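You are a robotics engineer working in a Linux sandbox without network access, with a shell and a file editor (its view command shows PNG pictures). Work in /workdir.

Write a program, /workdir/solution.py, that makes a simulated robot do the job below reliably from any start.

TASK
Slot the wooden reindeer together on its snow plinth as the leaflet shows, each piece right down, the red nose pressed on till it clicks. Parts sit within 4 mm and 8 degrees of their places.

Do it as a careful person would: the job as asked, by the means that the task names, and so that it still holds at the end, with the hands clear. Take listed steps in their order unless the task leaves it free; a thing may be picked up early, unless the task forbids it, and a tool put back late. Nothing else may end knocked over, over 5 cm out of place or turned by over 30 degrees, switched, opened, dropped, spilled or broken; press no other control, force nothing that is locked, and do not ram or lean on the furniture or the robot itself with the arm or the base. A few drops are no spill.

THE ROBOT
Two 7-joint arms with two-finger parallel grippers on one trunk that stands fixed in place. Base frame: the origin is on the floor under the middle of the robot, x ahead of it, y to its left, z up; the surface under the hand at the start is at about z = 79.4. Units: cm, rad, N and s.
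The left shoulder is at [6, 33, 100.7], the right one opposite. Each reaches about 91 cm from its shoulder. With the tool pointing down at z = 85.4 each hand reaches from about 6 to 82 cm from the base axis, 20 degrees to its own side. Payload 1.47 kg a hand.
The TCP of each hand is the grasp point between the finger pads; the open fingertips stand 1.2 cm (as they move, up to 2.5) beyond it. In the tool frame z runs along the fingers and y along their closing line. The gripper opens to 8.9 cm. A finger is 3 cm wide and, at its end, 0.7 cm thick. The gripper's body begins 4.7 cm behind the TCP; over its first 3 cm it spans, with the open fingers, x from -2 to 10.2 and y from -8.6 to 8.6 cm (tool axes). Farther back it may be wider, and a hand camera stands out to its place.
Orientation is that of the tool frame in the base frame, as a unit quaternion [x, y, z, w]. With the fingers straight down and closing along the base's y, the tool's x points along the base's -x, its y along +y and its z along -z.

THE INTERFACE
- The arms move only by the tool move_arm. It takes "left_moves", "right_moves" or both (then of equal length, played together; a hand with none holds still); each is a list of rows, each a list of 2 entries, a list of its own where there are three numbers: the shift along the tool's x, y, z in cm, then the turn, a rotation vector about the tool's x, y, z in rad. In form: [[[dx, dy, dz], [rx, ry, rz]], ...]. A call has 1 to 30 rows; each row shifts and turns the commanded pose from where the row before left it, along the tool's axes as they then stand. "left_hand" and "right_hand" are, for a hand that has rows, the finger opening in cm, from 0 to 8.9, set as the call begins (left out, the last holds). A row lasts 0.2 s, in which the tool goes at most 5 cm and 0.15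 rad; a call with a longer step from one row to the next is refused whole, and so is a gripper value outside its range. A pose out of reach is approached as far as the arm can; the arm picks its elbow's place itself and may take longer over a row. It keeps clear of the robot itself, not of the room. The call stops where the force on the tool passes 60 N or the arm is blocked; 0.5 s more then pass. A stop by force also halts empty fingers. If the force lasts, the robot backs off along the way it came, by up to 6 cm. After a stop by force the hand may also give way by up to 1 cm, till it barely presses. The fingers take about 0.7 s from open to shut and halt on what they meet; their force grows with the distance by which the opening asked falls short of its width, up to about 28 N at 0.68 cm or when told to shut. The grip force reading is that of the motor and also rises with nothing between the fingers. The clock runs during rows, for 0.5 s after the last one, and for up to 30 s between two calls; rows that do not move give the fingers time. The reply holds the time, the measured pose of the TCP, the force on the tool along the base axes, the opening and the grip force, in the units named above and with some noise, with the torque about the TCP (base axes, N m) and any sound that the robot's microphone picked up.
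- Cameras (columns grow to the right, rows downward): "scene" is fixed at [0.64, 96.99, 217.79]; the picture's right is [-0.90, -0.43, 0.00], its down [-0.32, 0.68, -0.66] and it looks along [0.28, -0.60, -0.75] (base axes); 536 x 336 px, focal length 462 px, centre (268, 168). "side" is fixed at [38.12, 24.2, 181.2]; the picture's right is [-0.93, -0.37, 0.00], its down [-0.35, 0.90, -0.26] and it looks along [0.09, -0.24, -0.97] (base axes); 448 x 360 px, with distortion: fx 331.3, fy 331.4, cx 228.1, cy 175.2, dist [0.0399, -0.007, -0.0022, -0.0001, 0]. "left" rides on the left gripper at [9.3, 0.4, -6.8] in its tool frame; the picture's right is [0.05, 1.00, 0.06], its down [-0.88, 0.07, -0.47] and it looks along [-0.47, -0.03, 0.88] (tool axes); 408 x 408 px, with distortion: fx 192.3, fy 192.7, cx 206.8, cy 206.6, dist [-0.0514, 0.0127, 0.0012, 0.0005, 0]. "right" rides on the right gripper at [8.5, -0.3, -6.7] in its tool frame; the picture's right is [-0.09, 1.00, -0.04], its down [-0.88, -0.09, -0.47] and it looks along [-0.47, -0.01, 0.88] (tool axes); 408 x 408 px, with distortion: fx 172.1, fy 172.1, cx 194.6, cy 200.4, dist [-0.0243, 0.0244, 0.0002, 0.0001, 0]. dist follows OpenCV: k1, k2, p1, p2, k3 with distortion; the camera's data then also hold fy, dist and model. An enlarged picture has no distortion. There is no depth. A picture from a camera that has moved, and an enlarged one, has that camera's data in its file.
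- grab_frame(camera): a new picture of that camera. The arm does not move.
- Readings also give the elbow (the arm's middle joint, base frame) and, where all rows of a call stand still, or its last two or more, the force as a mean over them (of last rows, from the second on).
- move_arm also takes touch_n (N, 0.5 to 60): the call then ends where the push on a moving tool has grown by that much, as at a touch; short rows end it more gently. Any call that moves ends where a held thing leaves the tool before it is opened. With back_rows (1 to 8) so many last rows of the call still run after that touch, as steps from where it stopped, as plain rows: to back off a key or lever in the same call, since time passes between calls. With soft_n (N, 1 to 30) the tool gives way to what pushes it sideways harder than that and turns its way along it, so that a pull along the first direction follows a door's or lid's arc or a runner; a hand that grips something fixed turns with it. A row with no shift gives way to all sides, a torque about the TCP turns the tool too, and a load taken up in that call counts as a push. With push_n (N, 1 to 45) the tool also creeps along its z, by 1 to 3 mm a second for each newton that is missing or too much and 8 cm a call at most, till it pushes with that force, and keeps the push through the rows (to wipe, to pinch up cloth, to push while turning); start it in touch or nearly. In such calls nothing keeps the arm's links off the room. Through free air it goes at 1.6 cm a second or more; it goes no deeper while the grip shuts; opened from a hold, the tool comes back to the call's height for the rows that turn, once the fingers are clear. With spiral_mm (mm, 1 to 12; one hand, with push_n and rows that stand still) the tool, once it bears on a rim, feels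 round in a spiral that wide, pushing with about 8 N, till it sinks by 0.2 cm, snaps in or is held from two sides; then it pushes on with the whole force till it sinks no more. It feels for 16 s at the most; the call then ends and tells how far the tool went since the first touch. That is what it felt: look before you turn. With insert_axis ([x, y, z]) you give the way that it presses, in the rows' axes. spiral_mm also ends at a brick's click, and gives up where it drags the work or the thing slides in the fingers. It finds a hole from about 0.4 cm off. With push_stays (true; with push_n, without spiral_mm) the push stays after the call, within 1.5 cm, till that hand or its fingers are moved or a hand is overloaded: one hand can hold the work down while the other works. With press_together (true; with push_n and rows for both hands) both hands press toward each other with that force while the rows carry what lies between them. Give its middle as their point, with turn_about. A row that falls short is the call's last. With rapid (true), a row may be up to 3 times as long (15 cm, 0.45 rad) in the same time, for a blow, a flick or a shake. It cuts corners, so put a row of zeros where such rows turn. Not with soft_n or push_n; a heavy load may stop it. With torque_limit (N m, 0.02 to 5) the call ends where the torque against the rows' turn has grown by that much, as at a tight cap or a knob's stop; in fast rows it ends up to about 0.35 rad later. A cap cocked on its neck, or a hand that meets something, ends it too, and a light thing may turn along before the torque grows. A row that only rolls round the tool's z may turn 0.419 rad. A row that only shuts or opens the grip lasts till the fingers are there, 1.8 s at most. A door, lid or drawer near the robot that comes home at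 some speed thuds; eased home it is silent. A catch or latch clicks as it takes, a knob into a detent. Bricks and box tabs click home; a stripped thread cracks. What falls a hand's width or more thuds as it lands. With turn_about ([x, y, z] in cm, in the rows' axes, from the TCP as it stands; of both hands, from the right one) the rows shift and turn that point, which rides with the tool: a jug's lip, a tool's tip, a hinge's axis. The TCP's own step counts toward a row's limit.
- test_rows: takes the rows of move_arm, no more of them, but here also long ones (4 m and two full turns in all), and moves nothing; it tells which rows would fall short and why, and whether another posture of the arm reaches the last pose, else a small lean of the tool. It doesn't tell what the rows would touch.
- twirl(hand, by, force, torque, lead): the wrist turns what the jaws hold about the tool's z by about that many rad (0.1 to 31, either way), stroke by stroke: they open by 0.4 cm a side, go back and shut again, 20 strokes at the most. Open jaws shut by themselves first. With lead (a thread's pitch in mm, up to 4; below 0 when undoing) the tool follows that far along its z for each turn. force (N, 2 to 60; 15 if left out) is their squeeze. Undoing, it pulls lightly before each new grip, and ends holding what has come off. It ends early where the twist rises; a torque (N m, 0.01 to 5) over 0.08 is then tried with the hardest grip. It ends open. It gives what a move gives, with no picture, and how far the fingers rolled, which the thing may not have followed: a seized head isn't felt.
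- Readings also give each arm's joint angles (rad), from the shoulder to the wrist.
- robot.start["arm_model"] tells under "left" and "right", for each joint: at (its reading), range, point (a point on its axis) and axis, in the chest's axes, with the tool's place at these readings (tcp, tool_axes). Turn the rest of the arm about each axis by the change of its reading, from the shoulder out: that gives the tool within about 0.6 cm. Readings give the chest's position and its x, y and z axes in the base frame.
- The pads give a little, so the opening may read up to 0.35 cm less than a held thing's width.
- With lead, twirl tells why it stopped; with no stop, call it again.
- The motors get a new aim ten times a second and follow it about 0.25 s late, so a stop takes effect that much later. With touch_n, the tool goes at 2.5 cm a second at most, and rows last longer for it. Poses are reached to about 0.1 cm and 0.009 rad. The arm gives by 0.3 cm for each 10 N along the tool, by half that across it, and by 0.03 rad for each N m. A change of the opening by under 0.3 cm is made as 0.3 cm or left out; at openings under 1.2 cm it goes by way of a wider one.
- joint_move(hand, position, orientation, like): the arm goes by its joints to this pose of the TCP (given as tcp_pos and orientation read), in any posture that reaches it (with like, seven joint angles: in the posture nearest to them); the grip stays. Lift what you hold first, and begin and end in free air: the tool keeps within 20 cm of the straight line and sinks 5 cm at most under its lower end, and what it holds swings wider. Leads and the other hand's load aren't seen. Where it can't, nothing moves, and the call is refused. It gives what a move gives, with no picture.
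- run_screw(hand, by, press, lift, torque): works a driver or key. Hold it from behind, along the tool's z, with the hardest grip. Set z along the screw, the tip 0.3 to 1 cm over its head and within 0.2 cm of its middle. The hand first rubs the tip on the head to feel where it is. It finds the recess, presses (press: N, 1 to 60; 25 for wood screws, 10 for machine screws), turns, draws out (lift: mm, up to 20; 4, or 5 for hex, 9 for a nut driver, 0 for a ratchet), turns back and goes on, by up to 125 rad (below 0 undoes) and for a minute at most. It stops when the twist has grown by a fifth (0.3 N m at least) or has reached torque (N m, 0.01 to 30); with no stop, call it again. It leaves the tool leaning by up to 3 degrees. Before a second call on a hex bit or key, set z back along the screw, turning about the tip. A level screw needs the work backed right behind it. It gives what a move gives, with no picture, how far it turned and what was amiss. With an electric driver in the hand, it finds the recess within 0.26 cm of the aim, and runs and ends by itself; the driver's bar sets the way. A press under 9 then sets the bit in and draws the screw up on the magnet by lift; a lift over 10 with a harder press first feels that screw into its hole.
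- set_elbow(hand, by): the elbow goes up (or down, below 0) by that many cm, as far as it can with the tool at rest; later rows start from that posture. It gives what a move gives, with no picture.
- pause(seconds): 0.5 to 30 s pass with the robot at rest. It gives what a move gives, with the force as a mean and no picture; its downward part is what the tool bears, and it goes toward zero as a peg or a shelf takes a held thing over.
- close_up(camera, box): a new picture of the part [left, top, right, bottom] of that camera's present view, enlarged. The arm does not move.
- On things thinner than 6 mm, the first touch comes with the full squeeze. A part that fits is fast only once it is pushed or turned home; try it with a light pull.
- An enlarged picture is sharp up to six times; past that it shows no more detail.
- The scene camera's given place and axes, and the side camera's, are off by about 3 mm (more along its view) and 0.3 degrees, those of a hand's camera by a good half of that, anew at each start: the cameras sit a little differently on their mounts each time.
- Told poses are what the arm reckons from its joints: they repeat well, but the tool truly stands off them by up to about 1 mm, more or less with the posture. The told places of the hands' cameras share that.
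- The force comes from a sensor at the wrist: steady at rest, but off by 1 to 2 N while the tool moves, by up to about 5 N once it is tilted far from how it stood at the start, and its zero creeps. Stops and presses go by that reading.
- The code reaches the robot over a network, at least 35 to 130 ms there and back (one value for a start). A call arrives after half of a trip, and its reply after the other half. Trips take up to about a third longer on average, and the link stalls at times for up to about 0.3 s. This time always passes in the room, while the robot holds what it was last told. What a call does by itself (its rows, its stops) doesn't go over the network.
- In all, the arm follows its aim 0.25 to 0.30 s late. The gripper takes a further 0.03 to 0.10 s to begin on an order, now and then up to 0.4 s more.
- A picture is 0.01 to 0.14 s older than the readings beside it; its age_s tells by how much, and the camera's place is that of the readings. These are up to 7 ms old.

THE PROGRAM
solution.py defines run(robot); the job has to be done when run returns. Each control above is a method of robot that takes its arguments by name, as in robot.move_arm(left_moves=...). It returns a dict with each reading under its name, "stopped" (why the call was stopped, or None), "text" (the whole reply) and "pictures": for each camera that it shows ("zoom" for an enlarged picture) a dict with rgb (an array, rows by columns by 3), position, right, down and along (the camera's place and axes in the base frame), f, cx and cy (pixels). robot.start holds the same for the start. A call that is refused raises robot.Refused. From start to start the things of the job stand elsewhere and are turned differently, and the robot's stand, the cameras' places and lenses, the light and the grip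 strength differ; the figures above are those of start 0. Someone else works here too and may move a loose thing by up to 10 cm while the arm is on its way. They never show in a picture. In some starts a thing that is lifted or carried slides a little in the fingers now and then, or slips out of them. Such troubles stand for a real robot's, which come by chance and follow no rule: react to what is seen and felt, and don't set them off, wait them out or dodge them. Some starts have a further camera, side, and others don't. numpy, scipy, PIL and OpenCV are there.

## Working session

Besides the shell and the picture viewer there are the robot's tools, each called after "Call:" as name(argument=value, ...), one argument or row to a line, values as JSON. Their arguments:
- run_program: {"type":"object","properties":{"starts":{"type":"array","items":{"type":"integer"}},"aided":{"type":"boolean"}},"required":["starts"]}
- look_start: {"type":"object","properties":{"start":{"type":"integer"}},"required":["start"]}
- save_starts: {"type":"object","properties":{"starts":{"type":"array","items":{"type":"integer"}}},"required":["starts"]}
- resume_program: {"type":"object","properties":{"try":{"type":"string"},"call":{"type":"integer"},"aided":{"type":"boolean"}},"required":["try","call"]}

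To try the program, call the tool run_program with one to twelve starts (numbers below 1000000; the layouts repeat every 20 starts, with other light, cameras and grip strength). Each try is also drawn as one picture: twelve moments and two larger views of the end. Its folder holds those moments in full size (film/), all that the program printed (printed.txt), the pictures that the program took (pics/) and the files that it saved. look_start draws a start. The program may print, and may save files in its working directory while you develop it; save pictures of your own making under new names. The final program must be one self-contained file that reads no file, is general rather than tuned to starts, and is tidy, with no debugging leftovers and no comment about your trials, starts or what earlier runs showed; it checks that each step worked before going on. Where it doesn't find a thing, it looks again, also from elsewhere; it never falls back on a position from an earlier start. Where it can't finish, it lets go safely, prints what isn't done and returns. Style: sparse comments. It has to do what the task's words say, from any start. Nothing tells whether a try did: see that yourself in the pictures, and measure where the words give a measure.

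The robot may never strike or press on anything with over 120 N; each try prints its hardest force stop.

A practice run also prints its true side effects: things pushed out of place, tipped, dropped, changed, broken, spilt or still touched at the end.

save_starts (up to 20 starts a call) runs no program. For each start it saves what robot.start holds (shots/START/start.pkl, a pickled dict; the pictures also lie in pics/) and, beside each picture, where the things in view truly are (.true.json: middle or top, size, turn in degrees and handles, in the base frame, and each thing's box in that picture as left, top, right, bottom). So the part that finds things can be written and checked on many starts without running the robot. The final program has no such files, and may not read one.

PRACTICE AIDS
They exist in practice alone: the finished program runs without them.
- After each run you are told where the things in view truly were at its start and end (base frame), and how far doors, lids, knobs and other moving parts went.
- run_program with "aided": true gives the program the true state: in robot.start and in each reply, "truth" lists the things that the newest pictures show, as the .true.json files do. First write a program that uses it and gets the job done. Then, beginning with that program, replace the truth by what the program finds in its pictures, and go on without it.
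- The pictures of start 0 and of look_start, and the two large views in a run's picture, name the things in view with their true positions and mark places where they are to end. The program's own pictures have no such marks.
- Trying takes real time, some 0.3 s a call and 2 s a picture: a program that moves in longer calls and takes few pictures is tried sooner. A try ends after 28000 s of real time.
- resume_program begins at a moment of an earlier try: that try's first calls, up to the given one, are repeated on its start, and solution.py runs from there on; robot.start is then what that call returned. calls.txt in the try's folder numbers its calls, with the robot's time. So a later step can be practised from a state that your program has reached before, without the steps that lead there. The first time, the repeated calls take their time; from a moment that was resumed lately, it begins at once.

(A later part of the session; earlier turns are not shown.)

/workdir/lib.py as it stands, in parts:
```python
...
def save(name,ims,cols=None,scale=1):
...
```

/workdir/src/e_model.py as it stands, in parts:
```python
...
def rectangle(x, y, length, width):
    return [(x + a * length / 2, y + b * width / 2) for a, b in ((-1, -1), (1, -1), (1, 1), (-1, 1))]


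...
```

```bash
cd /workdir && cat src/h_search.py; cat src/g_fit.py
```

```text
# ---------------------------------------------------------------- searching for parts

PAIRS = np.triu_indices(3)


def silhouette(picture, thing, mask):
    points = thing.outline()
    if ((points - picture.T[:3, 3]) @ picture.T[:3, 2]).min() > 1:
        for polygon in thing.plate.shadows(np.round(picture.project(points)).astype(np.int32)):
            cv2.fillPoly(mask, [polygon], 1)


class Evidence:
    """What the pixels of a picture look like against the board, and how its edges run in the board's axes."""

    def __init__(self, picture, board):
        self.picture = picture
        u, v = np.meshgrid(np.arange(*BOARD[:2], 0.5), np.arange(*BOARD[2:], 0.5))
        pixels = picture.project(board.at(np.c_[u.ravel(), v.ravel(), 0 * u.ravel()]))
        pixels = pixels[picture.inside(pixels)]
        soft = cv2.GaussianBlur(picture.smooth, (0, 0), 0.6)
        colours = tint(soft)
        ground = sample(colours, pixels) if len(pixels) > 50 else colours.reshape(-1, 3)
        light, red, yellow = np.moveaxis(colours - np.median(ground, axis=0), 2, 0)
        self.red = ramp(red - 0.5 * np.abs(yellow), 0.35, 0.6)
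        self.dark = ramp(light, -0.3, -0.7) * (1 - self.red)
        self.dark *= 1 - cv2.morphologyEx(self.dark, cv2.MORPH_OPEN, np.ones((int(picture.f / 20),) * 2, np.uint8))
        self.light = ramp(light, 0.15, 0.4)
        self.wood = ramp(red + yellow, 0.15, 0.35) * (1 - self.red)

        gx, gy = (cv2.Sobel(np.log(soft + 25), -1, i, 1 - i) / 8 for i in (1, 0))
        power = (gx * gx + gy * gy).mean(2) + 0.035 ** 2
        c, s = ((v.mean(2) / power)[..., None] for v in (gx * gx - gy * gy, 2 * gx * gy))
        axes = board.T[:3, :3].T @ picture.T[:3, :3]
        grid = np.stack(np.meshgrid(*(np.arange(n) for n in picture.size)), -1)
        a, b = (axes[:, i] - (grid[..., i, None] - picture.centre[i]) / picture.f * axes[:, 2] for i in (0, 1))
        (a1, a2), (b1, b2) = ([w[..., k] for k in PAIRS] for w in (a, b))
        self.runs = c * (b1 * b2 - a1 * a2) - s * (a1 * b2 + b1 * a2)

        far = picture.T[:3, 3] + 60 * picture.rays(grid[4::8, 4::8])
        # the room's floor, which shows in front of the table, looks much like the parts
        v = apply(inverse(board.T), picture.on_level(grid[4::8, 4::8], board.T[2, 3]))[..., 1] / board.stretch[0]
        brown = cv2.morphologyEx(self.wood, cv2.MORPH_OPEN, np.ones((int(picture.f / 6),) * 2, np.uint8))
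        hidden = 1.0 * ((v < BOARD[2] - 8) | (v < BOARD[2] - 2) & (brown[4::8, 4::8] > 0.3))
        for T, opening in picture.hands:
            hidden += hand_hides(T, opening, picture.T[:3, 3], far.reshape(-1, 3)).reshape(hidden.shape)
        self.hidden = cv2.resize(hidden, tuple(picture.size)) > 0.01

    def free(self, known):
        """The pixels that neither a hand nor a known thing accounts for."""
        mask = self.hidden.astype(np.uint8)
        for thing in known:
            silhouette(self.picture, thing, mask)
        return 1 - cv2.dilate(mask, np.ones((3, 3), np.uint8))

    def layers(self, kind, known):
        """Votes for a cut edge, a face and the six terms of an edge's run, then each pixel's weight."""
        face = {'saddle': self.red, 'tail': 0.5 - 0.5 * self.red, 'antlers': 0.5 + 0.3 * self.wood,
                'plinth': self.light}.get(kind, self.wood)
        votes = np.dstack([self.dark, np.maximum(face, 0.5 * self.dark) - 0.5, self.runs, np.ones_like(face)])
        votes = cv2.GaussianBlur((votes * self.free(known)[..., None]).astype(np.float32), (0, 0), 1.0)
        return [np.ascontiguousarray(v) for v in np.split(votes, 3, axis=2)]


class Scan:
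    """Votes of several pictures, level by level over a zone of the board, for where one part is."""

    CELL, GRADES = 0.25, 50

    def __init__(self, part, evidence, known, board, zone):
        self.part, self.board, self.levels = part, board, {}
        self.layers = [(e.picture, e.layers(part.kind, known)) for e in evidence]
        self.low = np.array(zone[::2]) * board.stretch[0]
        self.size = np.ceil((np.array(zone[1::2]) * board.stretch[0] - self.low) / self.CELL).astype(int)
        self.pad = int(0.6 * np.linalg.norm(part.plate.high - part.plate.low) / self.CELL) + 2

    def votes(self, level):
        if level not in self.levels:
            total, corner = 0, [*(self.low - self.pad * self.CELL), level * self.CELL]
            for picture, layers in self.layers:
                K = np.array([[picture.f, 0, picture.centre[0]], [0, picture.f, picture.centre[1]], [0, 0, 1]])
                M = inverse(picture.T) @ self.board.T
                H = K @ np.column_stack([M[:3, 0] * self.CELL, M[:3, 1] * self.CELL, apply(M, corner)])
                total += np.dstack([cv2.warpPerspective(layer, H, tuple(self.size + 2 * self.pad),
                                                        flags=cv2.INTER_LINEAR | cv2.WARP_INVERSE_MAP)
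                                    for layer in layers])
            votes = np.moveaxis(total[..., :8] / (total[..., 8:] + 0.7), 2, 0)
            self.levels[level] = np.clip(np.round(votes * self.GRADES), -127, 127).astype(np.int8, order='C')
        return self.levels[level]

    def probes(self, A, spins):
        """Points of the part, each with the weights that it gives to the eight votes at each spin."""
        plate, upright = self.part.plate, abs(A[2, 2]) < 0.5
        top = 0.0 if upright else plate.half * np.sign(A[2, 2])
        cut, inner, rim, tangents = (v[::max(1, len(v) // n)] for v, n in (
            (plate.points[plate.normals @ A[2, :2] > 0.45], 30), (plate.inner, 30), (plate.points, 70),
            (plate.tangents, 70)))
        for layer, (points, side) in enumerate(((cut, 0.0), (inner, top))):
            yield from (((*point, side), np.eye(8)[[layer]] / len(points)) for point in points)
        for i, (point, tangent) in enumerate(zip(rim, unit(tangents @ A[:3, :2].T))):
            runs = spins @ tangent
            terms = runs[:, PAIRS[0]] * runs[:, PAIRS[1]] * (2 - np.eye(3))[PAIRS]
            yield (*point, plate.half * (-1) ** i if upright else top), np.pad(2 / len(rim) * terms, ((0, 0), (2, 0)))

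    def poses(self, R, height, count):
        """The likeliest poses, with their scores, of the part tilted by R with its lowest point at this height."""
        plate, rest = self.part.plate, pose(R=R)
        middle = apply(rest @ self.part.shaping, (plate.low + plate.high) / 2)
        rest[:3, 3] = [-middle[0], -middle[1], height - apply(rest @ self.part.shaping, plate.corners)[:, 2].min()]
        A, body = rest @ self.part.shaping, self.part.kind == 'body'
        repeats = 2 if R[2, 2] > 0.99 and not body else 1
        turns = np.radians(np.arange(0, 360 / repeats, 3 if body else 5))
        spins = np.array([rot(UP * turn) for turn in turns])
        scores = np.zeros((len(turns), self.size[1], self.size[0]), np.float32)
        for point, weights in self.probes(A, spins[1::3]):
            place = apply(A, point) / self.CELL
            votes = np.tensordot((weights / self.GRADES).astype(np.float32), self.votes(round(place[2])), 1)
            for k, (i, j, _) in enumerate(np.round(spins @ place).astype(int) + self.pad):
                scores[k] += votes[k // 3 % len(votes), j:j + self.size[1], i:i + self.size[0]]
        found = []
        for _ in range(count):
            k, j, i = np.unravel_index(scores.argmax(), scores.shape)
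            place = [*(self.low + self.CELL * np.array([i, j])), 0]
            found.append((scores[k, j, i], self.board.T @ pose(place, spins[k]) @ rest))
            scores[np.cos((turns - turns[k]) * repeats) > 0.8, max(j - 5, 0):j + 6, max(i - 5, 0):i + 6] = -9
        return found

    def standing(self):
        return self.poses(np.eye(3), 0.0, 5)

    def lying(self):
        heights = np.array([-BOARD_THICK, 0, HOLDER_HIGH / 2, HOLDER_HIGH, PLINTH_HIGH]) * self.board.stretch[1]
        found = [v for R in self.faces() for height in heights for v in self.poses(R, height, 4)]
        return best_of(found, 10) + [v for height in heights[[0, -1]] for v in self.poses(np.eye(3), height, 2)]

    def leaning(self):
        return best_of([v for R in self.faces() for tilt in (0.25, 0.5, 0.8, 1.1, 1.35, 1.57)
                        for way in np.arange(8) * np.pi / 4 for height in (0.0, 1.5)
                        for v in self.poses(rot(tilt * heading(way)) @ R, height, 1)], 24)

    def faces(self):
        return [rot([sign * np.pi / 2, 0, 0]) for sign in (1, -1)[:1 + (self.part.kind == 'body')]]


def best_of(scored, count):
    return sorted(scored, key=lambda v: -v[0])[:count]


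def red_balls(evidence, known, radius):
    """Places where red blobs of the nose's size meet in two pictures."""
    rays, places = [], []
    for e in evidence:
        stats, middles = cv2.connectedComponentsWithStats(((e.red > 0.5) * e.free(known)).astype(np.uint8))[2:]
        for area, middle in zip(stats[1:, 4], middles[1:]):
            ray = e.picture.rays(middle)
            if area > 20:
                rays.append((e.picture.T[:3, 3], unit(ray), np.sqrt(area / np.pi / (ray @ ray) ** 1.5) / e.picture.f))
    for i, a in enumerate(rays):
        for b in rays[:i]:
            if np.linalg.norm(a[0] - b[0]) < 4:
                continue
            lengths = np.linalg.lstsq(np.c_[a[1], -b[1]], b[0] - a[0], rcond=None)[0]
            ends = [v[0] + v[1] * length for v, length in zip((a, b), lengths)]
            sizes = lengths * [a[2], b[2]] / radius
            if np.linalg.norm(ends[0] - ends[1]) < 0.7 and sizes.min() > 0.55 and sizes.max() < 1.35 \
                    and all(np.linalg.norm(ends[0] - place) > 0.5 for place in places):
                places.append(np.mean(ends, 0))
    return places


def spot_hole(nose, pictures):
    """The way that the nose's hole opens, or None if no picture shows its rim, the one sharp ring on the bead."""
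    ways, angles = spiral(6000), np.arange(20) * np.pi / 10
    ways = ways[ways[:, 2] > 0.1]
    a = unit(np.cross(ways, [0.3, 1.0, 0.1]))
    ring = a[:, None] * np.cos(angles)[:, None] + np.cross(ways, a)[:, None] * np.sin(angles)[:, None]
    scores, weights = np.zeros(len(ways)), np.full(len(ways), 0.3)
    for picture in pictures:
        light = np.log(picture.smooth[..., 0] + 10)
        rings = [sample(light, picture.project(nose.middle + (NOSE_FLAT * ways[:, None] + r * ring) * nose.stretch[0]))
                 for r in (0.28, 0.34, 0.4, 0.46, 0.52)]
        sharp = np.percentile(np.subtract(rings[2:], rings[:-2]).max(0), 25, axis=1)
        weight = ramp(ways @ unit(picture.T[:3, 3] - nose.middle), 0.3, 0.6)
        scores += weight * sharp
        weights += weight
    scores /= weights
    note('hole', 100 * scores.max(), 100 * np.median(scores), ways[scores.argmax()], np.degrees(np.arccos(-ways[scores.argmax(), 2])), off(nose), shot('hole', pictures, [nose]))  #D
    return unit(np.maximum(scores - 0.85 * scores.max(), 0) @ ways) if scores.max() > 0.06 else None


# ---------------------------------------------------------------- fitting shapes to pictures

def sample(image, pixels):
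    pixels = np.asarray(pixels, np.float32)
    grid = pixels.reshape(len(pixels), -1, 2)
    values = cv2.remap(image, grid[..., 0], grid[..., 1], cv2.INTER_LINEAR, borderMode=cv2.BORDER_REPLICATE)
    return values.reshape(pixels.shape[:-1] + image.shape[2:])


def ramp(value, zero, one):
    return np.clip((value - zero) / (one - zero), 0, 1)


def tint(rgb):
    """Brightness, red over green and green over blue, as logarithms."""
    log = np.log(rgb + 10.0)
    return np.stack([np.log(rgb.mean(-1) + 10.0), log[..., 0] - log[..., 1], log[..., 1] - log[..., 2]], -1)


def in_sight(picture, points, things):
    eye = picture.T[:3, 3]
    seen = picture.inside(picture.project(points), 3)
    for thing in things:
        seen[seen] = ~thing.hides(eye, points[seen])
    for T, opening in picture.hands:
        seen[seen] = ~hand_hides(T, opening, eye, points[seen])
    return seen


class Trace:
    """The edges of one thing in one picture."""

    def __init__(self, picture, thing, things):
        self.picture, self.thing = picture, thing
        plate, A = thing.plate, thing.A
        eye = apply(inverse(A), picture.T[:3, 3])
        self.pixel = max((thing.middle - picture.T[:3, 3]) @ picture.T[:3, 2], 5.0) / picture.f
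        points, tangents, outward, face, clear = plate.edges(eye)
        seen = in_sight(picture, apply(A, points + 0.06 * clear), things)
        across = points * [1, 1, -1]
        self.points, self.tangents, self.outward = points, tangents, outward
        pixels, normals = self.lines()
        band = ((picture.project(apply(A, across)) - pixels) * normals).sum(1)
        # contrast: 1 where the dark cut lies inside, -1 where it lies outside, 0 where only the face shows
        contrast = np.where(face > 0, np.where(band > 1.0, -1, 0), 1) * plate.dark_cut
        seen &= (face > 0) | (np.abs(band) > 2.5) | (tangents[:, 2] > 0.5)
        # edges that run toward the eye are thinned out in step with their foreshortening
        seen &= np.arange(len(seen)) * 0.618 % 1 < np.linalg.norm(np.cross(tangents, unit(eye - points)), axis=1)
        self.points, self.tangents, self.outward = points[seen], tangents[seen], outward[seen]
        self.contrast, self.count = contrast[seen], int(seen.sum())
        self.weight, self.found, self.normals = np.zeros(self.count), pixels[seen], normals[seen]
        inner = plate.face_points(eye)
        self.inner = inner[in_sight(picture, apply(A, inner), things)]

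    def lines(self):
        A, project = self.thing.A, self.picture.project
        pixels = project(apply(A, self.points))
        normals = unit(project(apply(A, self.points + 0.01 * self.tangents)) - pixels)[:, ::-1] * [1, -1]
        away = project(apply(A, self.points + 0.01 * self.outward)) - pixels
        return pixels, normals * np.where((normals * away).sum(1) < 0, -1, 1)[:, None]

    def search(self, reach):
        """Looks for each edge point within `reach` cm of where it is expected."""
        pixels, self.normals = self.lines()
        grain = max(1.0, 0.035 / self.pixel)
        reach = max(reach / self.pixel, 2.5 * grain)
        offsets = grain * np.arange(-np.ceil(reach / grain) - 3, np.ceil(reach / grain) + 3.1, 0.5)
        image = self.picture.smooth
        profile = sample(image, pixels[:, None] + offsets[:, None] * self.normals[:, None])
        slope = 2 * gaussian_filter1d(profile, 1.2, axis=1, order=1)
        contrast = self.contrast[:, None]
        colourful = np.sqrt(slope.mean(2) ** 2 + 6 * slope.var(2))
        slope = np.where(contrast == 0, colourful, contrast * slope.mean(2))
        inside, outside = np.roll(profile, 4, 1), np.roll(profile, -4, 1)
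        step = contrast * np.log((outside.max(2) + 6) / (inside.max(2) + 6))
        likely = np.where(contrast == 0, 1.0, ramp(step, -0.1, 0.5))
        if self.thing.kind == 'nose':
            likely = ramp(tint(inside)[..., 1] - tint(outside)[..., 1], 0.04, 0.3)
        elif len(self.inner) >= 4:
            colour = np.median(tint(sample(image, self.picture.project(apply(self.thing.A, self.inner)))), axis=0)
            spread = np.r_[0.8, 0.12 + 0.35 * np.abs(colour[1:])]
            like = np.exp(-0.5 * (((tint(inside) - colour) / spread) ** 2).sum(2))
            likely = likely * np.where(contrast <= 0, like, 1.0)
        peak = (slope > np.roll(slope, 1, 1)) & (slope >= np.roll(slope, -1, 1)) & (np.abs(offsets) <= reach)
        merit = peak * likely * np.sqrt(ramp(slope / (profile.mean(2) + 25), 0.02, 0.16))
        k = np.clip((merit * np.exp(-0.7 * (offsets / reach) ** 2)).argmax(1), 1, len(offsets) - 2)
        n = np.arange(self.count)
        a, b, c = slope[n, k - 1], slope[n, k], slope[n, k + 1]
        offset = offsets[k] + 0.25 * grain * np.clip((c - a) / np.maximum(2 * b - a - c, 1e-6), -1, 1)
        self.found, self.weight = pixels + offset[:, None] * self.normals, merit[n, k]

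    def misses(self):
        pixels = self.picture.project(apply(self.thing.A, self.points))
        return ((pixels - self.found) * self.normals).sum(1) * self.pixel

    def hits(self):
        return (np.abs(self.misses()) < max(0.06, 1.1 * self.pixel) * self.thing.plate.slack) & (self.weight > 0.2)


def pose_knob(things, spread, frame=None):
    """Lets things move as one, in the axes of the first; spread holds the expected size of each of six changes."""
    base = things[0].T.copy() if frame is None else frame
    offsets = [inverse(base) @ thing.T for thing in things]

    def put(x):
        moved = base @ pose(x[:3], rot(x[3:]))
        for thing, offset in zip(things, offsets):
            thing.T = moved @ offset
    return put, np.array(spread, float)


def nudges(count, scope):
    """Small changes of pose, spread evenly within the scope, the least ones first."""
    index = np.arange(count)[:, None]
    shares = (2 * (index * np.sqrt([2, 7, 3, 11, 5, 13]) % 1) - 1) * np.minimum(5 * index / count, 1)
    return np.array([pose(share[:3] * scope[:3], rot(share[3:] * np.abs(share[3:]) * scope[3:])) for share in shares])


def stretch_knob(stretch, spread):
    base = stretch.copy()

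    def put(x):
        stretch[:] = base + x
    return put, np.array(spread, float)


def mount_knob(arm):
    def put(x):
        arm.correction = pose(x[:3], rot(x[3:]))
    return put, np.array([0.2, 0.2, 0.25, 0.003, 0.003, 0.003])


def place_knob(picture, spread=0.06):
    """The arm's own error at the moment of one picture."""
    def put(x):
        picture.offset = x
    return put, np.full(3, spread)


def fit(pictures, targets, things, knobs, reaches=(0.5, 0.3, 0.15, 0.08)):
    """Turns the knobs until the targets' edges lie on those in the pictures. Returns the traces."""
    spread = np.concatenate([s for _, s in knobs])
    cuts = np.cumsum([len(s) for _, s in knobs])[:-1]
    x, traces = np.zeros(len(spread)), []

    def misses(values):
        for (put, _), part in zip(knobs, np.split(values * spread, cuts)):
            put(part)
        return np.concatenate([trace.misses() for trace in traces])

    for reach in reaches:
        traces = [Trace(picture, target, things) for picture in pictures for target in targets]
        traces = [trace for trace in traces if trace.count >= 5]
        if not traces:
            break
        for trace in traces:
            trace.search(reach)
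        trust = np.concatenate([t.weight * min(1, 50 / t.count) / (0.03 ** 2 + t.pixel ** 2) for t in traces])
        width = np.concatenate([np.full(t.count, max(reach / 4, 0.8 * t.pixel)) for t in traces])
        base = misses(x)
        J = np.column_stack([(misses(x + step) - base) / 0.01 if s else 0 * base
                             for step, s in zip(0.01 * np.eye(len(x)), spread)])
        change = np.zeros(len(x))
        for ease in (3, 2, 1.4, 1, 1, 1):
            w = trust / (1 + ((base + J @ change) / (ease * width)) ** 2) ** 1.5
            change = -np.linalg.solve(J.T @ (J * w[:, None]) + np.eye(len(x)), J.T @ (w * base) + x)
        x = x + change
        misses(x)
    return traces


def agreement(traces, thing=None, least=20):
    """The share of a thing's expected edges that the pictures show."""
    traces = [trace for trace in traces if thing in (None, trace.thing)]
    return sum(trace.hits().sum() for trace in traces) / max(least, sum(trace.count for trace in traces))
```

```bash
cd /workdir && sed -n 100,215p runs/044_start209/calls.txt | awk '{printf "%s:%s:%s ", $1,$2,substr($4,1,6)}'; python3 - <<'E'
import os
calls=[l.split() for l in open('/workdir/runs/044_start209/calls.txt')]
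pc=[c for c in calls if c[3] in('close_up','grab_frame')]
names=sorted(f[:-4] for f in os.listdir('/workdir/runs/044_start209/pics') if f.endswith('png') and not f.startswith('000'))
print(len(pc),len(names))
print(' '.join('%s=%s'%(c[1],n) for c,n in zip(pc,names) if 150<float(c[1])<560))
E
cat > sheet.py <<'E'
import os,sys
from PIL import Image,ImageDraw
run=sys.argv[1];t0,t1=float(sys.argv[2]),float(sys.argv[3]);W=int(sys.argv[4]) if len(sys.argv)>4 else 270
calls=[l.split() for l in open(f'runs/{run}/calls.txt')]
pc=[c for c in calls if c[3] in('close_up','grab_frame')]
names=sorted((f for f in os.listdir(f'runs/{run}/pics') if f.endswith('png') and not f.startswith('000')),key=lambda f:int(f.split('_')[0]))
sel=[(c,n) for c,n in zip(pc,names) if t0<=float(c[1])<=t1]
C=1620//W
im=Image.new('RGB',(W*min(C,len(sel)),W*((len(sel)+C-1)//C)))
for i,(c,n) in enumerate(sel):
    a=Image.open(f'runs/{run}/pics/{n}').convert('RGB').resize((W,W));d=ImageDraw.Draw(a);d.rectangle((0,0,110,12),fill='black');d.text((2,1),f'{c[0]} {c[1]}s {n[:-4]}',fill='yellow');im.paste(a,(W*(i%C),W*(i//C)))
im.save('v/a.png')
E
python3 sheet.py 044_start209 180 480
```

```text
100:172.7:test_r 101:175.3:move_a 102:176.3:move_a 103:177.9:move_a 104:182.4:joint_ 105:183.8:move_a 106:185.4:move_a 107:185.5:close_ 108:189.2:move_a 109:190.4:move_a 110:191.8:move_a 111:191.9:grab_f 112:193.5:move_a 113:193.7:test_r 114:195.9:move_a 115:196.0:close_ 116:196.1:test_r 117:199.5:move_a 118:199.6:close_ 119:206.4:joint_ 120:207.8:move_a 121:207.9:close_ 122:230.8:test_r 123:233.3:move_a 124:235.9:move_a 125:236.0:close_ 126:237.3:move_a 127:239.9:move_a 128:240.7:move_a 129:242.5:move_a 130:243.9:move_a 131:246.7:move_a 132:246.8:test_r 133:253.3:move_a 134:256.0:move_a 135:258.4:move_a 136:262.8:joint_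 137:264.2:move_a 138:265.6:move_a 139:265.7:close_ 140:265.8:close_ 141:271.5:move_a 142:271.6:close_ 143:271.7:close_ 144:275.9:move_a 145:277.3:move_a 146:278.5:move_a 147:281.3:move_a 148:281.4:grab_f 149:282.9:move_a 150:282.9:test_r 151:286.0:move_a 152:287.4:move_a 153:288.6:move_a 154:289.7:move_a 155:294.9:joint_ 156:296.3:move_a 157:296.4:close_ 158:296.5:close_ 159:317.9:move_a 160:324.0:joint_ 161:325.0:move_a 162:326.6:move_a 163:326.7:close_ 164:326.8:close_ 165:346.7:move_a 166:347.9:move_a 167:353.9:joint_ 168:355.3:move_a 169:355.4:close_ 170:355.5:close_ 171:376.8:move_a 172:382.3:joint_ 173:383.3:move_a 174:384.7:move_a 175:384.8:close_ 176:384.9:close_ 177:411.0:joint_ 178:412.0:move_a 179:412.1:test_r 180:415.9:move_a 181:416.0:close_ 182:416.1:test_r 183:419.5:move_a 184:419.6:close_ 185:419.7:test_r 186:421.9:move_a 187:422.0:close_ 188:447.0:test_r 189:450.8:move_a 190:454.5:joint_ 191:456.3:move_a 192:456.4:close_ 193:457.8:move_a 194:460.4:move_a 195:461.6:move_a 196:463.2:move_a 197:464.6:move_a 198:466.8:move_a 199:466.8:test_r 200:469.6:move_a 201:471.0:move_a 202:471.1:test_r 203:473.7:move_a 204:474.9:move_a 205:475.0:close_ 206:475.1:close_ 207:476.7:move_a 208:476.8:close_ 209:476.9:close_ 210:482.4:move_a 211:483.8:move_a 212:485.0:move_a 213:487.8:move_a 214:487.9:grab_f 215:489.2:move_a 185 185
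159.6=106_zoom 159.7=107_zoom 161.7=109_zoom 161.8=110_zoom 170.2=117_zoom 170.3=118_zoom 185.5=129_zoom 191.9=133_left 196.0=138_zoom 199.6=141_zoom 207.9=145_zoom 236.0=150_zoom 265.7=166_zoom 265.8=167_zoom 271.6=169_zoom 271.7=170_zoom 281.4=176_right 296.4=186_zoom 296.5=187_zoom 326.7=193_zoom 326.8=194_zoom 355.4=200_zoom 355.5=201_zoom 384.8=207_zoom 384.9=208_zoom 416.0=214_zoom 419.6=217_zoom 422.0=220_zoom 456.4=226_zoom 475.0=240_zoom 475.1=241_zoom 476.8=243_zoom 476.9=244_zoom 487.9=249_left 497.2=256_zoom 497.3=257_zoom 499.4=259_zoom 499.5=260_zoom 511.4=268_zoom 511.6=269_zoom 518.3=274_zoom 522.2=278_zoom 524.7=282_zoom 552.3=292_zoom 557.5=296_right
```

View /workdir/v/a.png

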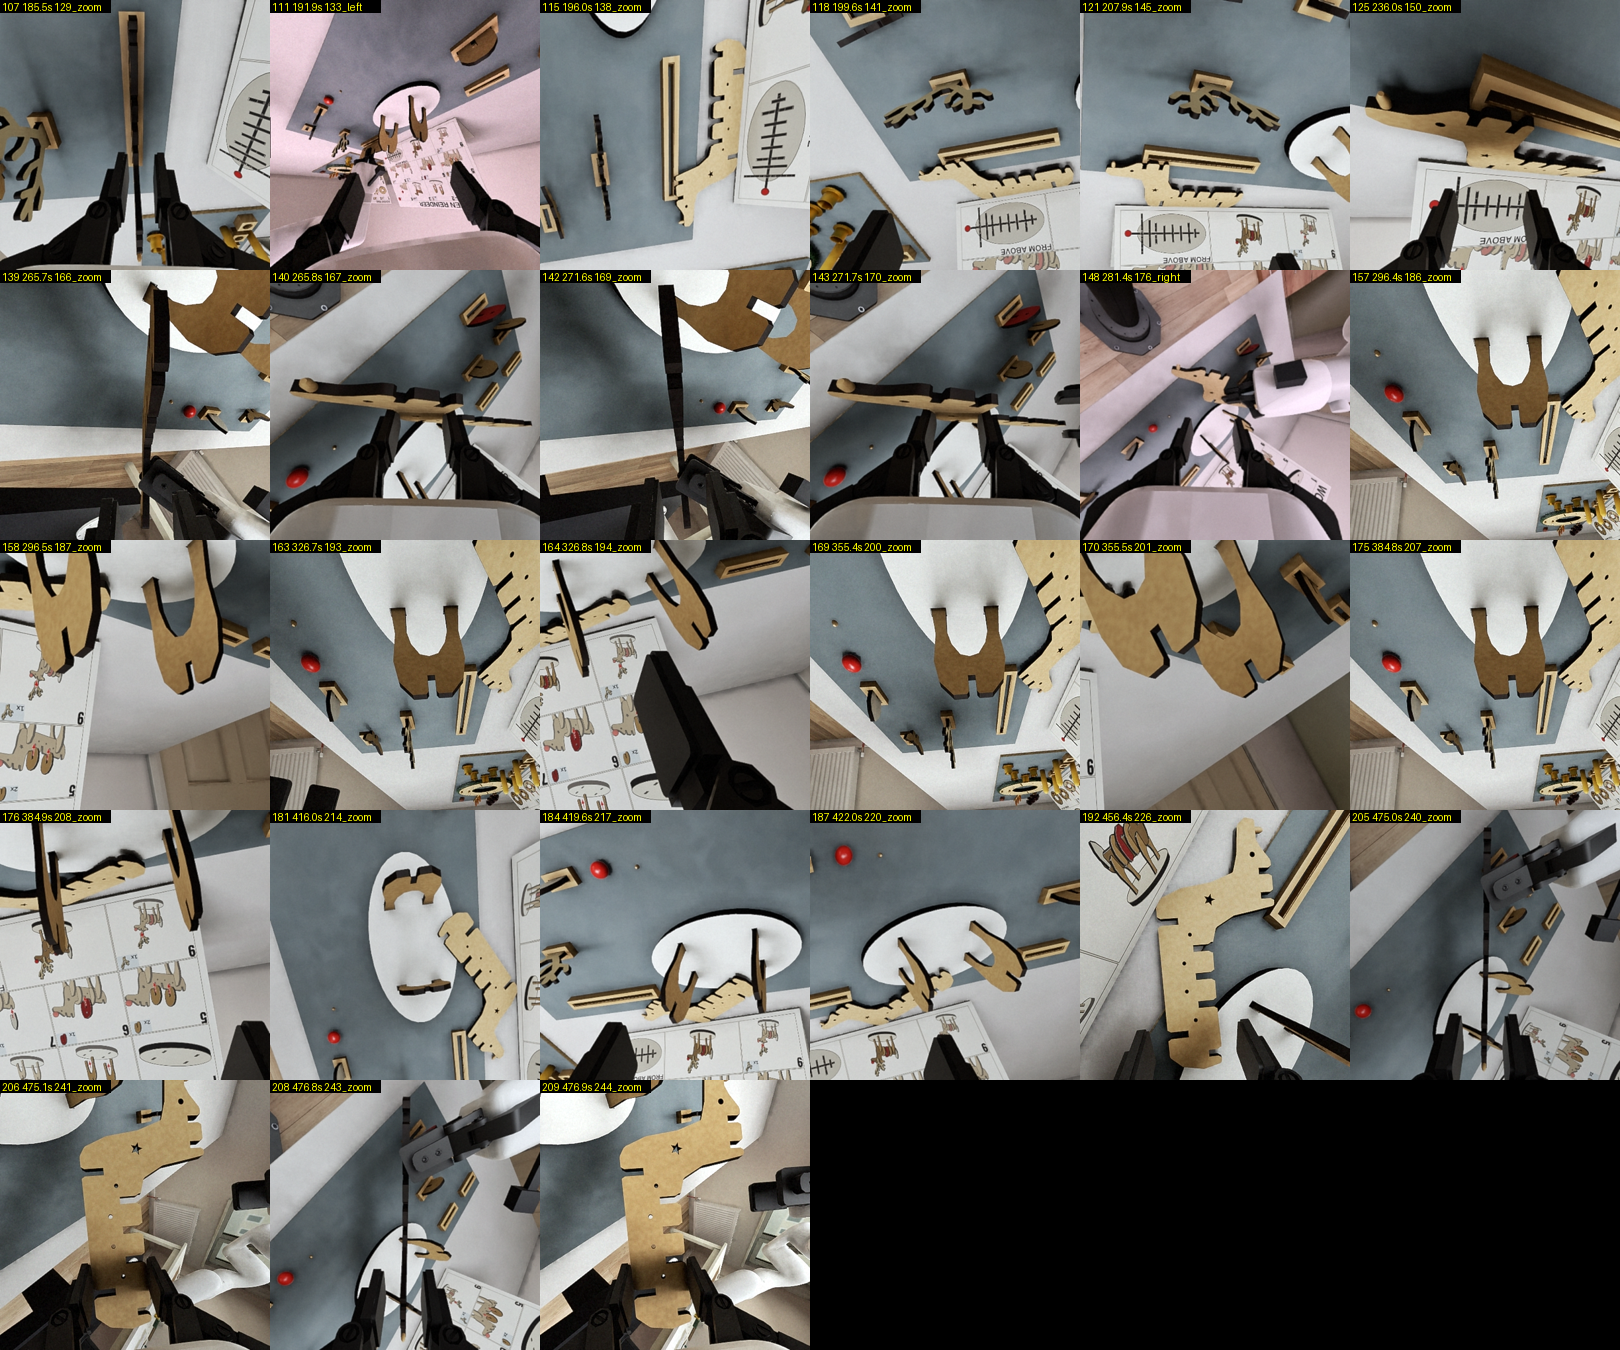

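```bash
cd /workdir && sed -n 215,445p runs/044_start209/calls.txt | awk '{printf "%s:%s:%s ", $1,$2,substr($4,1,1)}'; python3 sheet.py 044_start209 480 880 180
```

```text
215:489.2:m 216:489.3:t 217:492.3:m 218:495.7:j 219:497.1:m 220:497.2:c 221:497.3:c 222:499.3:m 223:499.4:c 224:499.5:c 225:501.0:m 226:502.0:m 227:504.2:m 228:505.1:m 229:508.2:m 230:509.4:m 231:511.4:m 232:511.4:c 233:511.6:c 234:513.9:m 235:514.0:t 236:516.6:m 237:518.2:m 238:518.3:c 239:518.4:t 240:520.8:m 241:522.2:m 242:522.2:c 243:522.4:t 244:524.6:m 245:524.7:c 246:530.7:m 247:532.1:m 248:538.4:j 249:539.8:m 250:541.6:m 251:547.2:j 252:549.8:m 253:552.2:m 254:552.3:c 255:554.7:m 256:556.0:m 257:557.4:m 258:557.5:g 259:560.1:m 260:560.2:t 261:562.9:m 262:563.0:c 263:563.1:c 264:564.8:m 265:564.9:c 266:565.0:c 267:566.6:m 268:567.6:m 269:569.4:m 270:570.8:m 271:572.8:m 272:572.9:c 273:573.0:c 274:574.3:m 275:574.4:t 276:577.8:m 277:578.8:m 278:582.1:j 279:583.1:m 280:584.5:m 281:585.6:m 282:589.2:j 283:590.6:m 284:594.0:m 285:595.4:m 286:598.6:m 287:600.0:m 288:601.4:m 289:602.8:m 290:604.2:m 291:605.6:m 292:607.0:m 293:608.5:m 294:609.9:m 295:611.3:m 296:612.7:m 297:614.1:m 298:615.5:m 299:616.9:m 300:618.3:m 301:619.7:m 302:621.2:m 303:622.6:m 304:624.0:m 305:628.0:m 306:631.2:m 307:632.4:m 308:633.8:m 309:638.1:j 310:639.5:m 311:639.6:c 312:639.7:c 313:644.7:t 314:647.7:m 315:648.7:m 316:649.9:m 317:654.3:j 318:655.3:m 319:656.9:m 320:658.0:m 321:663.4:j 322:665.2:m 323:665.2:c 324:668.9:m 325:670.1:m 326:671.5:m 327:671.6:g 328:673.9:m 329:674.0:t 330:680.8:m 331:683.0:m 332:684.4:m 333:686.1:j 334:687.5:m 335:689.1:m 336:689.2:c 337:689.3:c 338:691.1:m 339:691.2:c 340:691.4:c 341:692.8:m 342:693.8:m 343:696.6:m 344:697.4:m 345:700.7:m 346:701.9:m 347:703.9:m 348:704.0:c 349:704.1:c 350:709.0:m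 351:710.1:m 352:713.4:j 353:714.4:m 354:715.4:m 355:716.5:m 356:723.3:j 357:724.3:m 358:725.9:m 359:726.0:t 360:728.4:m 361:728.4:c 362:731.9:m 363:733.1:m 364:734.5:m 365:734.6:g 366:736.5:m 367:736.5:t 368:740.0:m 369:740.2:c 370:740.3:c 371:742.1:m 372:742.2:c 373:742.3:c 374:743.7:m 375:744.7:m 376:747.4:m 377:748.2:m 378:751.0:m 379:752.2:m 380:754.2:m 381:754.3:c 382:754.4:c 383:758.1:t 384:759.5:m 385:760.6:m 386:760.6:t 387:763.8:m 388:765.6:m 389:765.7:c 390:769.6:m 391:770.8:m 392:772.2:m 393:772.3:g 394:774.2:m 395:774.3:t 396:777.7:m 397:777.8:c 398:777.9:c 399:779.5:t 400:781.3:m 401:781.4:g 402:781.5:g 403:782.3:c 404:782.4:c 405:782.7:t 406:785.0:m 407:786.1:m 408:786.2:t 409:788.2:m 410:789.8:m 411:789.9:c 412:790.0:c 413:792.0:m 414:792.1:t 415:793.7:m 416:795.3:m 417:795.4:c 418:795.5:c 419:797.0:m 420:797.1:c 421:797.2:c 422:798.6:m 423:799.4:m 424:802.2:m 425:803.0:m 426:804.6:m 427:806.8:m 428:808.4:m 429:810.4:m 430:810.5:c 431:810.6:c 432:820.7:m 433:826.6:j 434:828.0:m 435:828.1:c 436:828.2:c 437:841.8:t 438:843.2:m 439:844.4:j 440:845.9:m 441:846.0:c 442:846.0:c 443:859.8:m 444:859.9:t 445:861.3:m 
```

View /workdir/v/a.png

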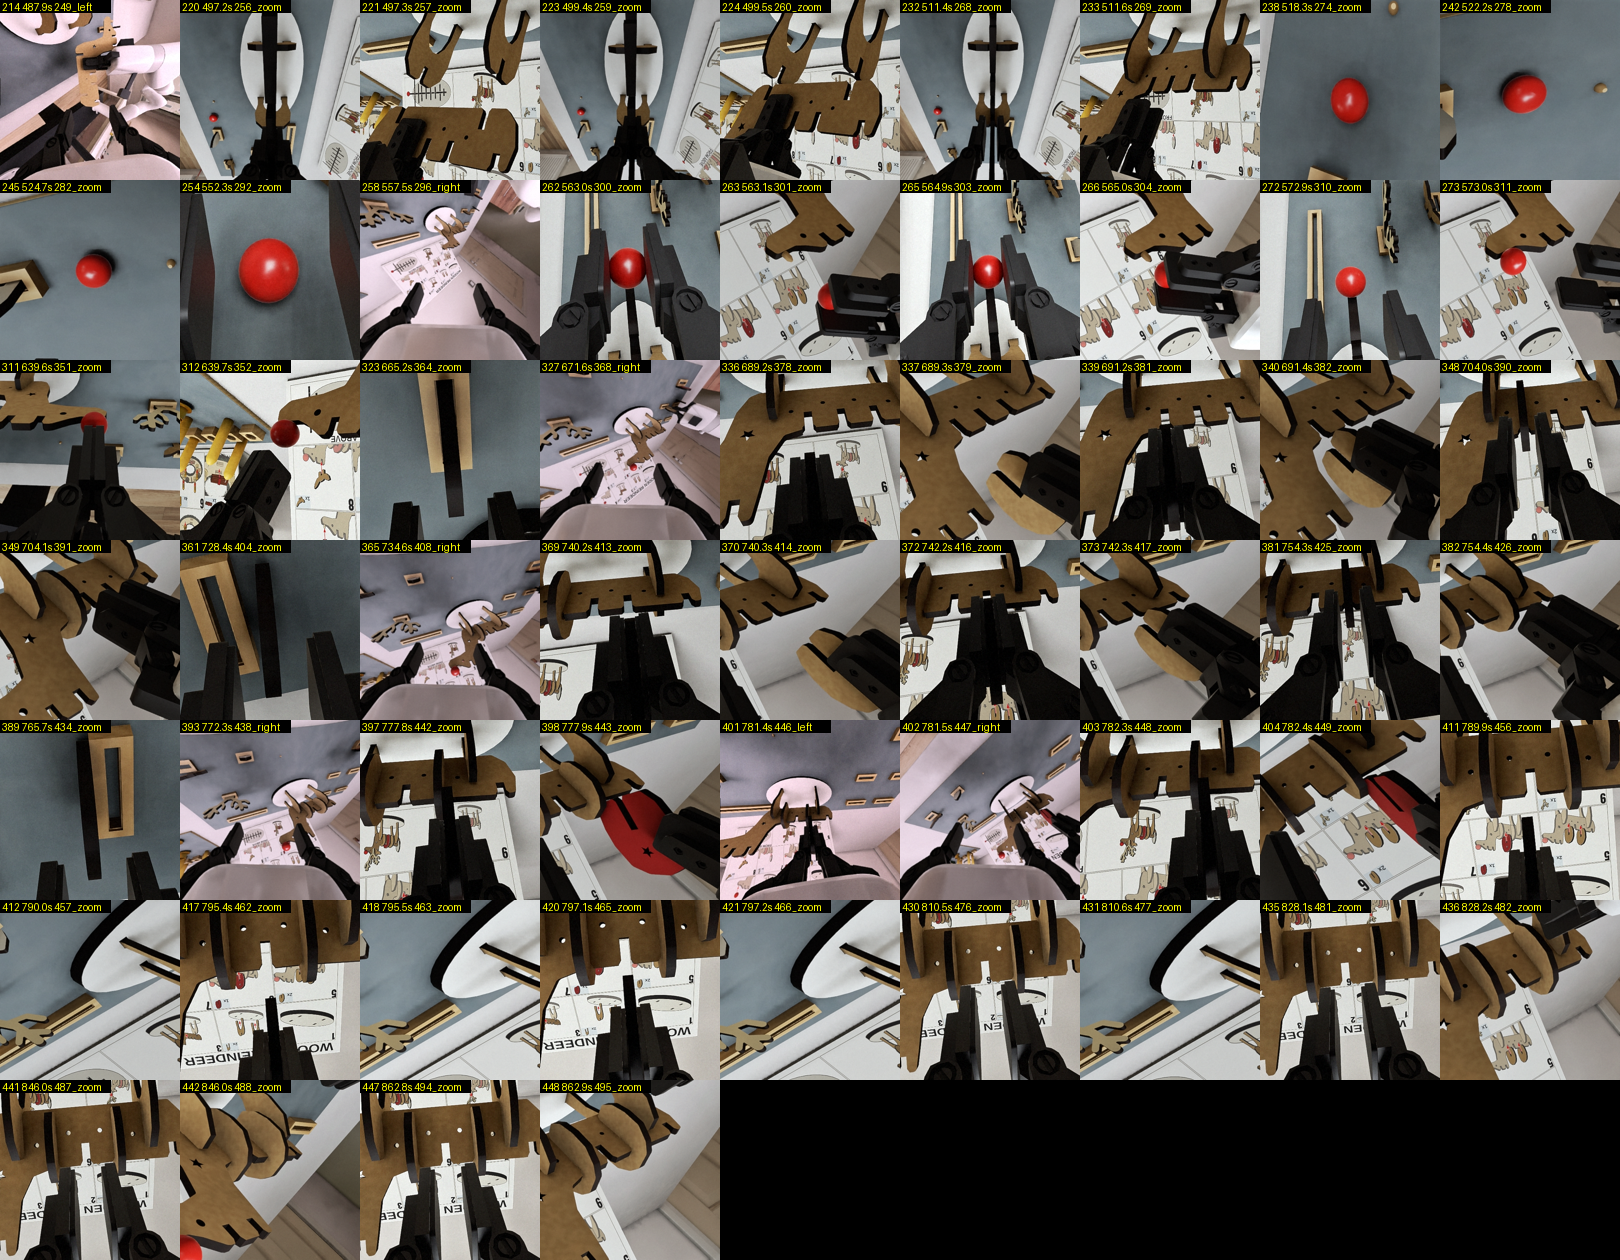

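```bash
cd /workdir && python3 - <<'E'
from PIL import Image
import os
names=sorted((f for f in os.listdir('runs/044_start209/pics') if f.endswith('png')),key=lambda f:int(f.split('_')[0]))
i=names.index('495_zoom.png')
sel=['438_right.png','447_right.png','465_zoom.png','476_zoom.png','477_zoom.png']+names[i+1:i+12]
print(sel)
W=405
im=Image.new('RGB',(W*4,W*4))
for i,n in enumerate(sel):
    im.paste(Image.open('runs/044_start209/pics/'+n).convert('RGB').resize((W,W)),(W*(i%4),W*(i//4)))
im.save('v/a.png')
E
```

```text
['438_right.png', '447_right.png', '465_zoom.png', '476_zoom.png', '477_zoom.png', '504_zoom.png', '505_zoom.png', '506_zoom.png', '507_zoom.png', '508_zoom.png', '509_zoom.png', '514_zoom.png', '519_zoom.png', '522_zoom.png', '529_zoom.png', '533_left.png']
```

View /workdir/v/a.png

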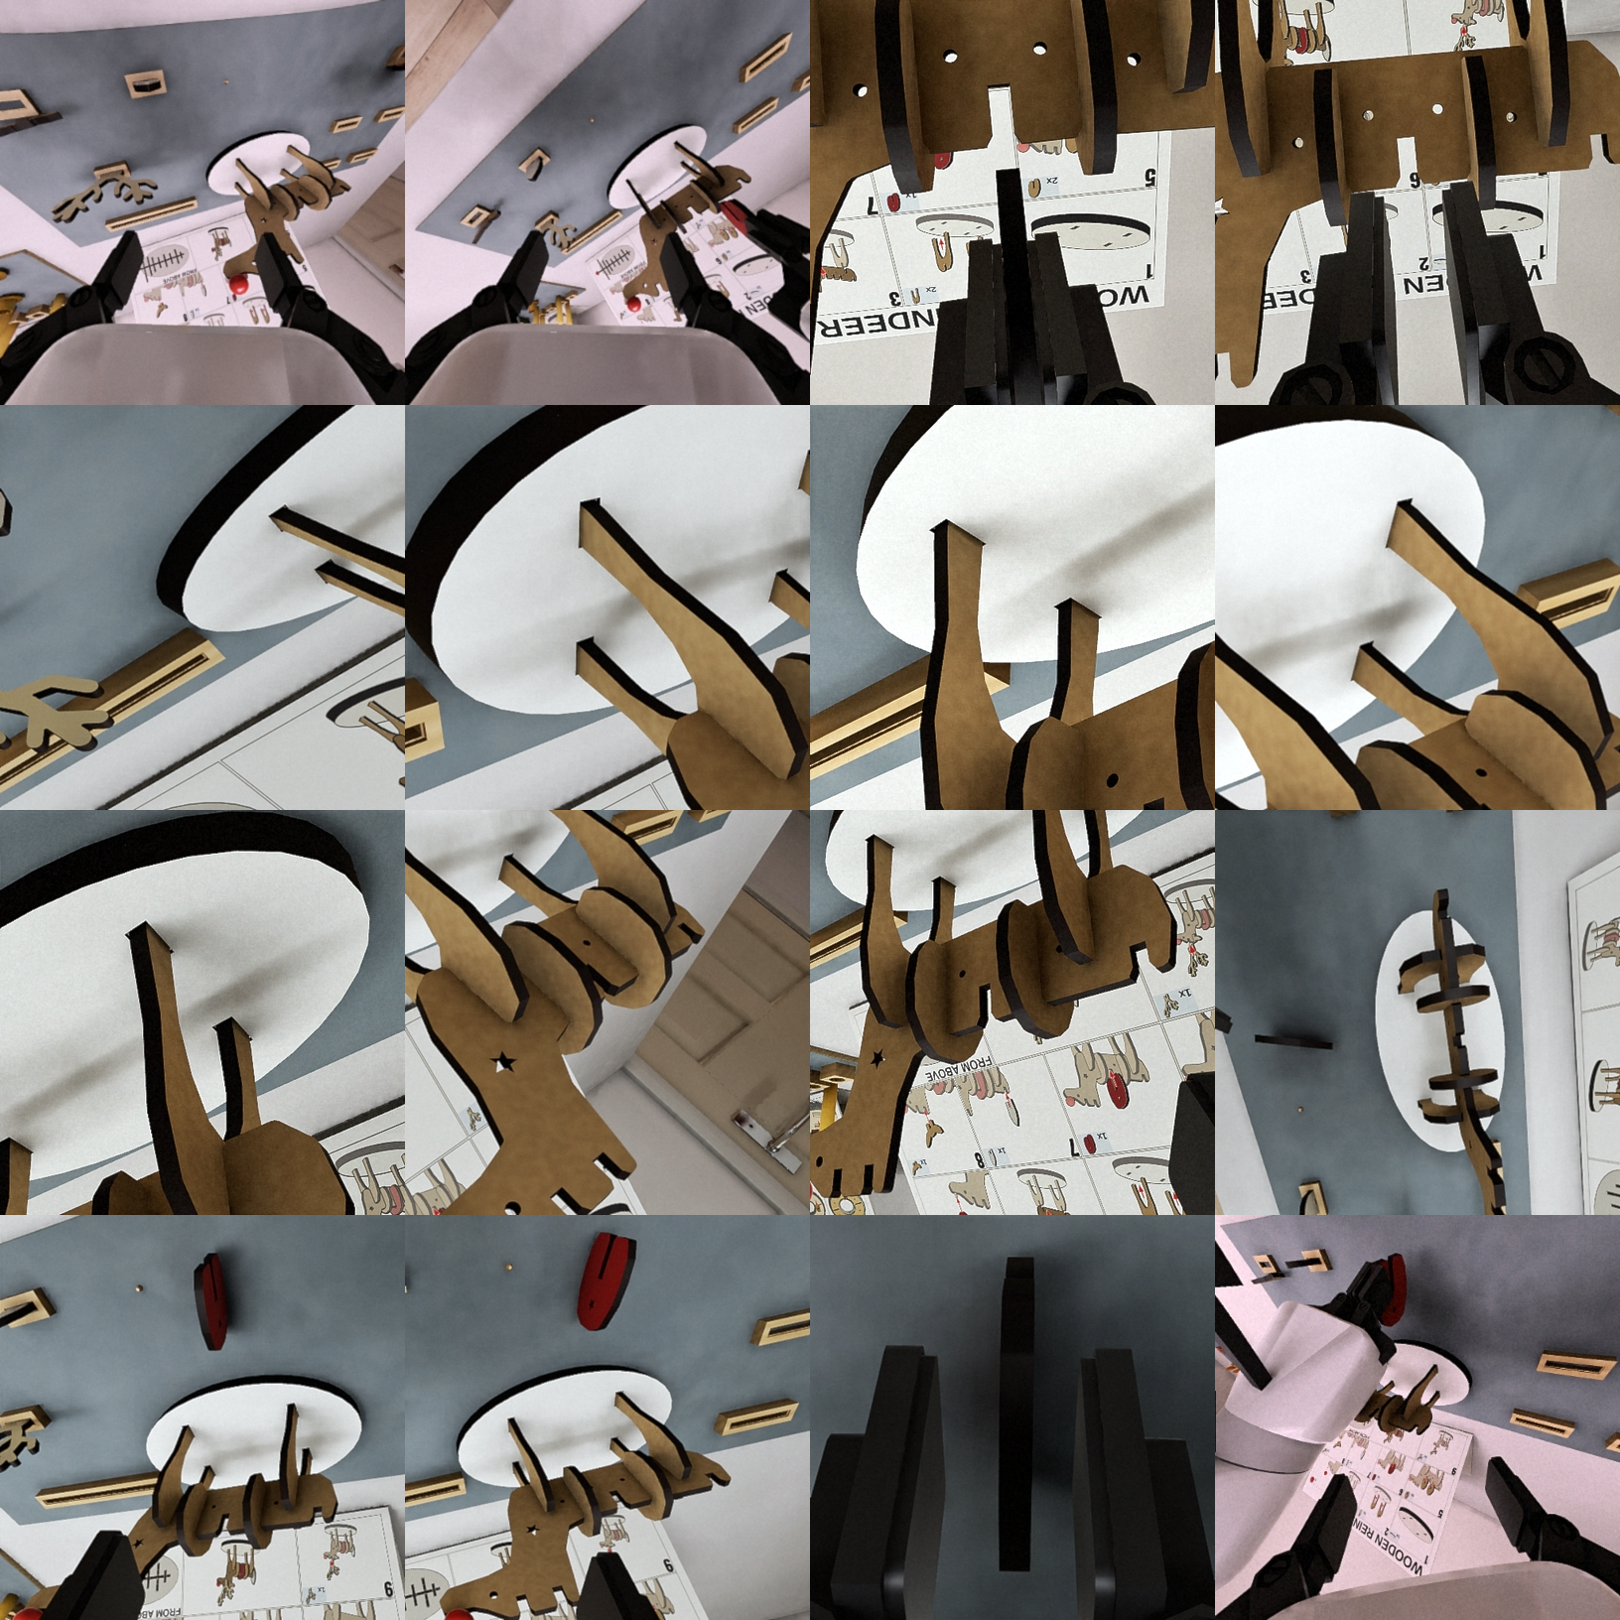

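```bash
cd /workdir && python3 sheet.py 044_start209 765 796 405
```

```text
(no output)
```

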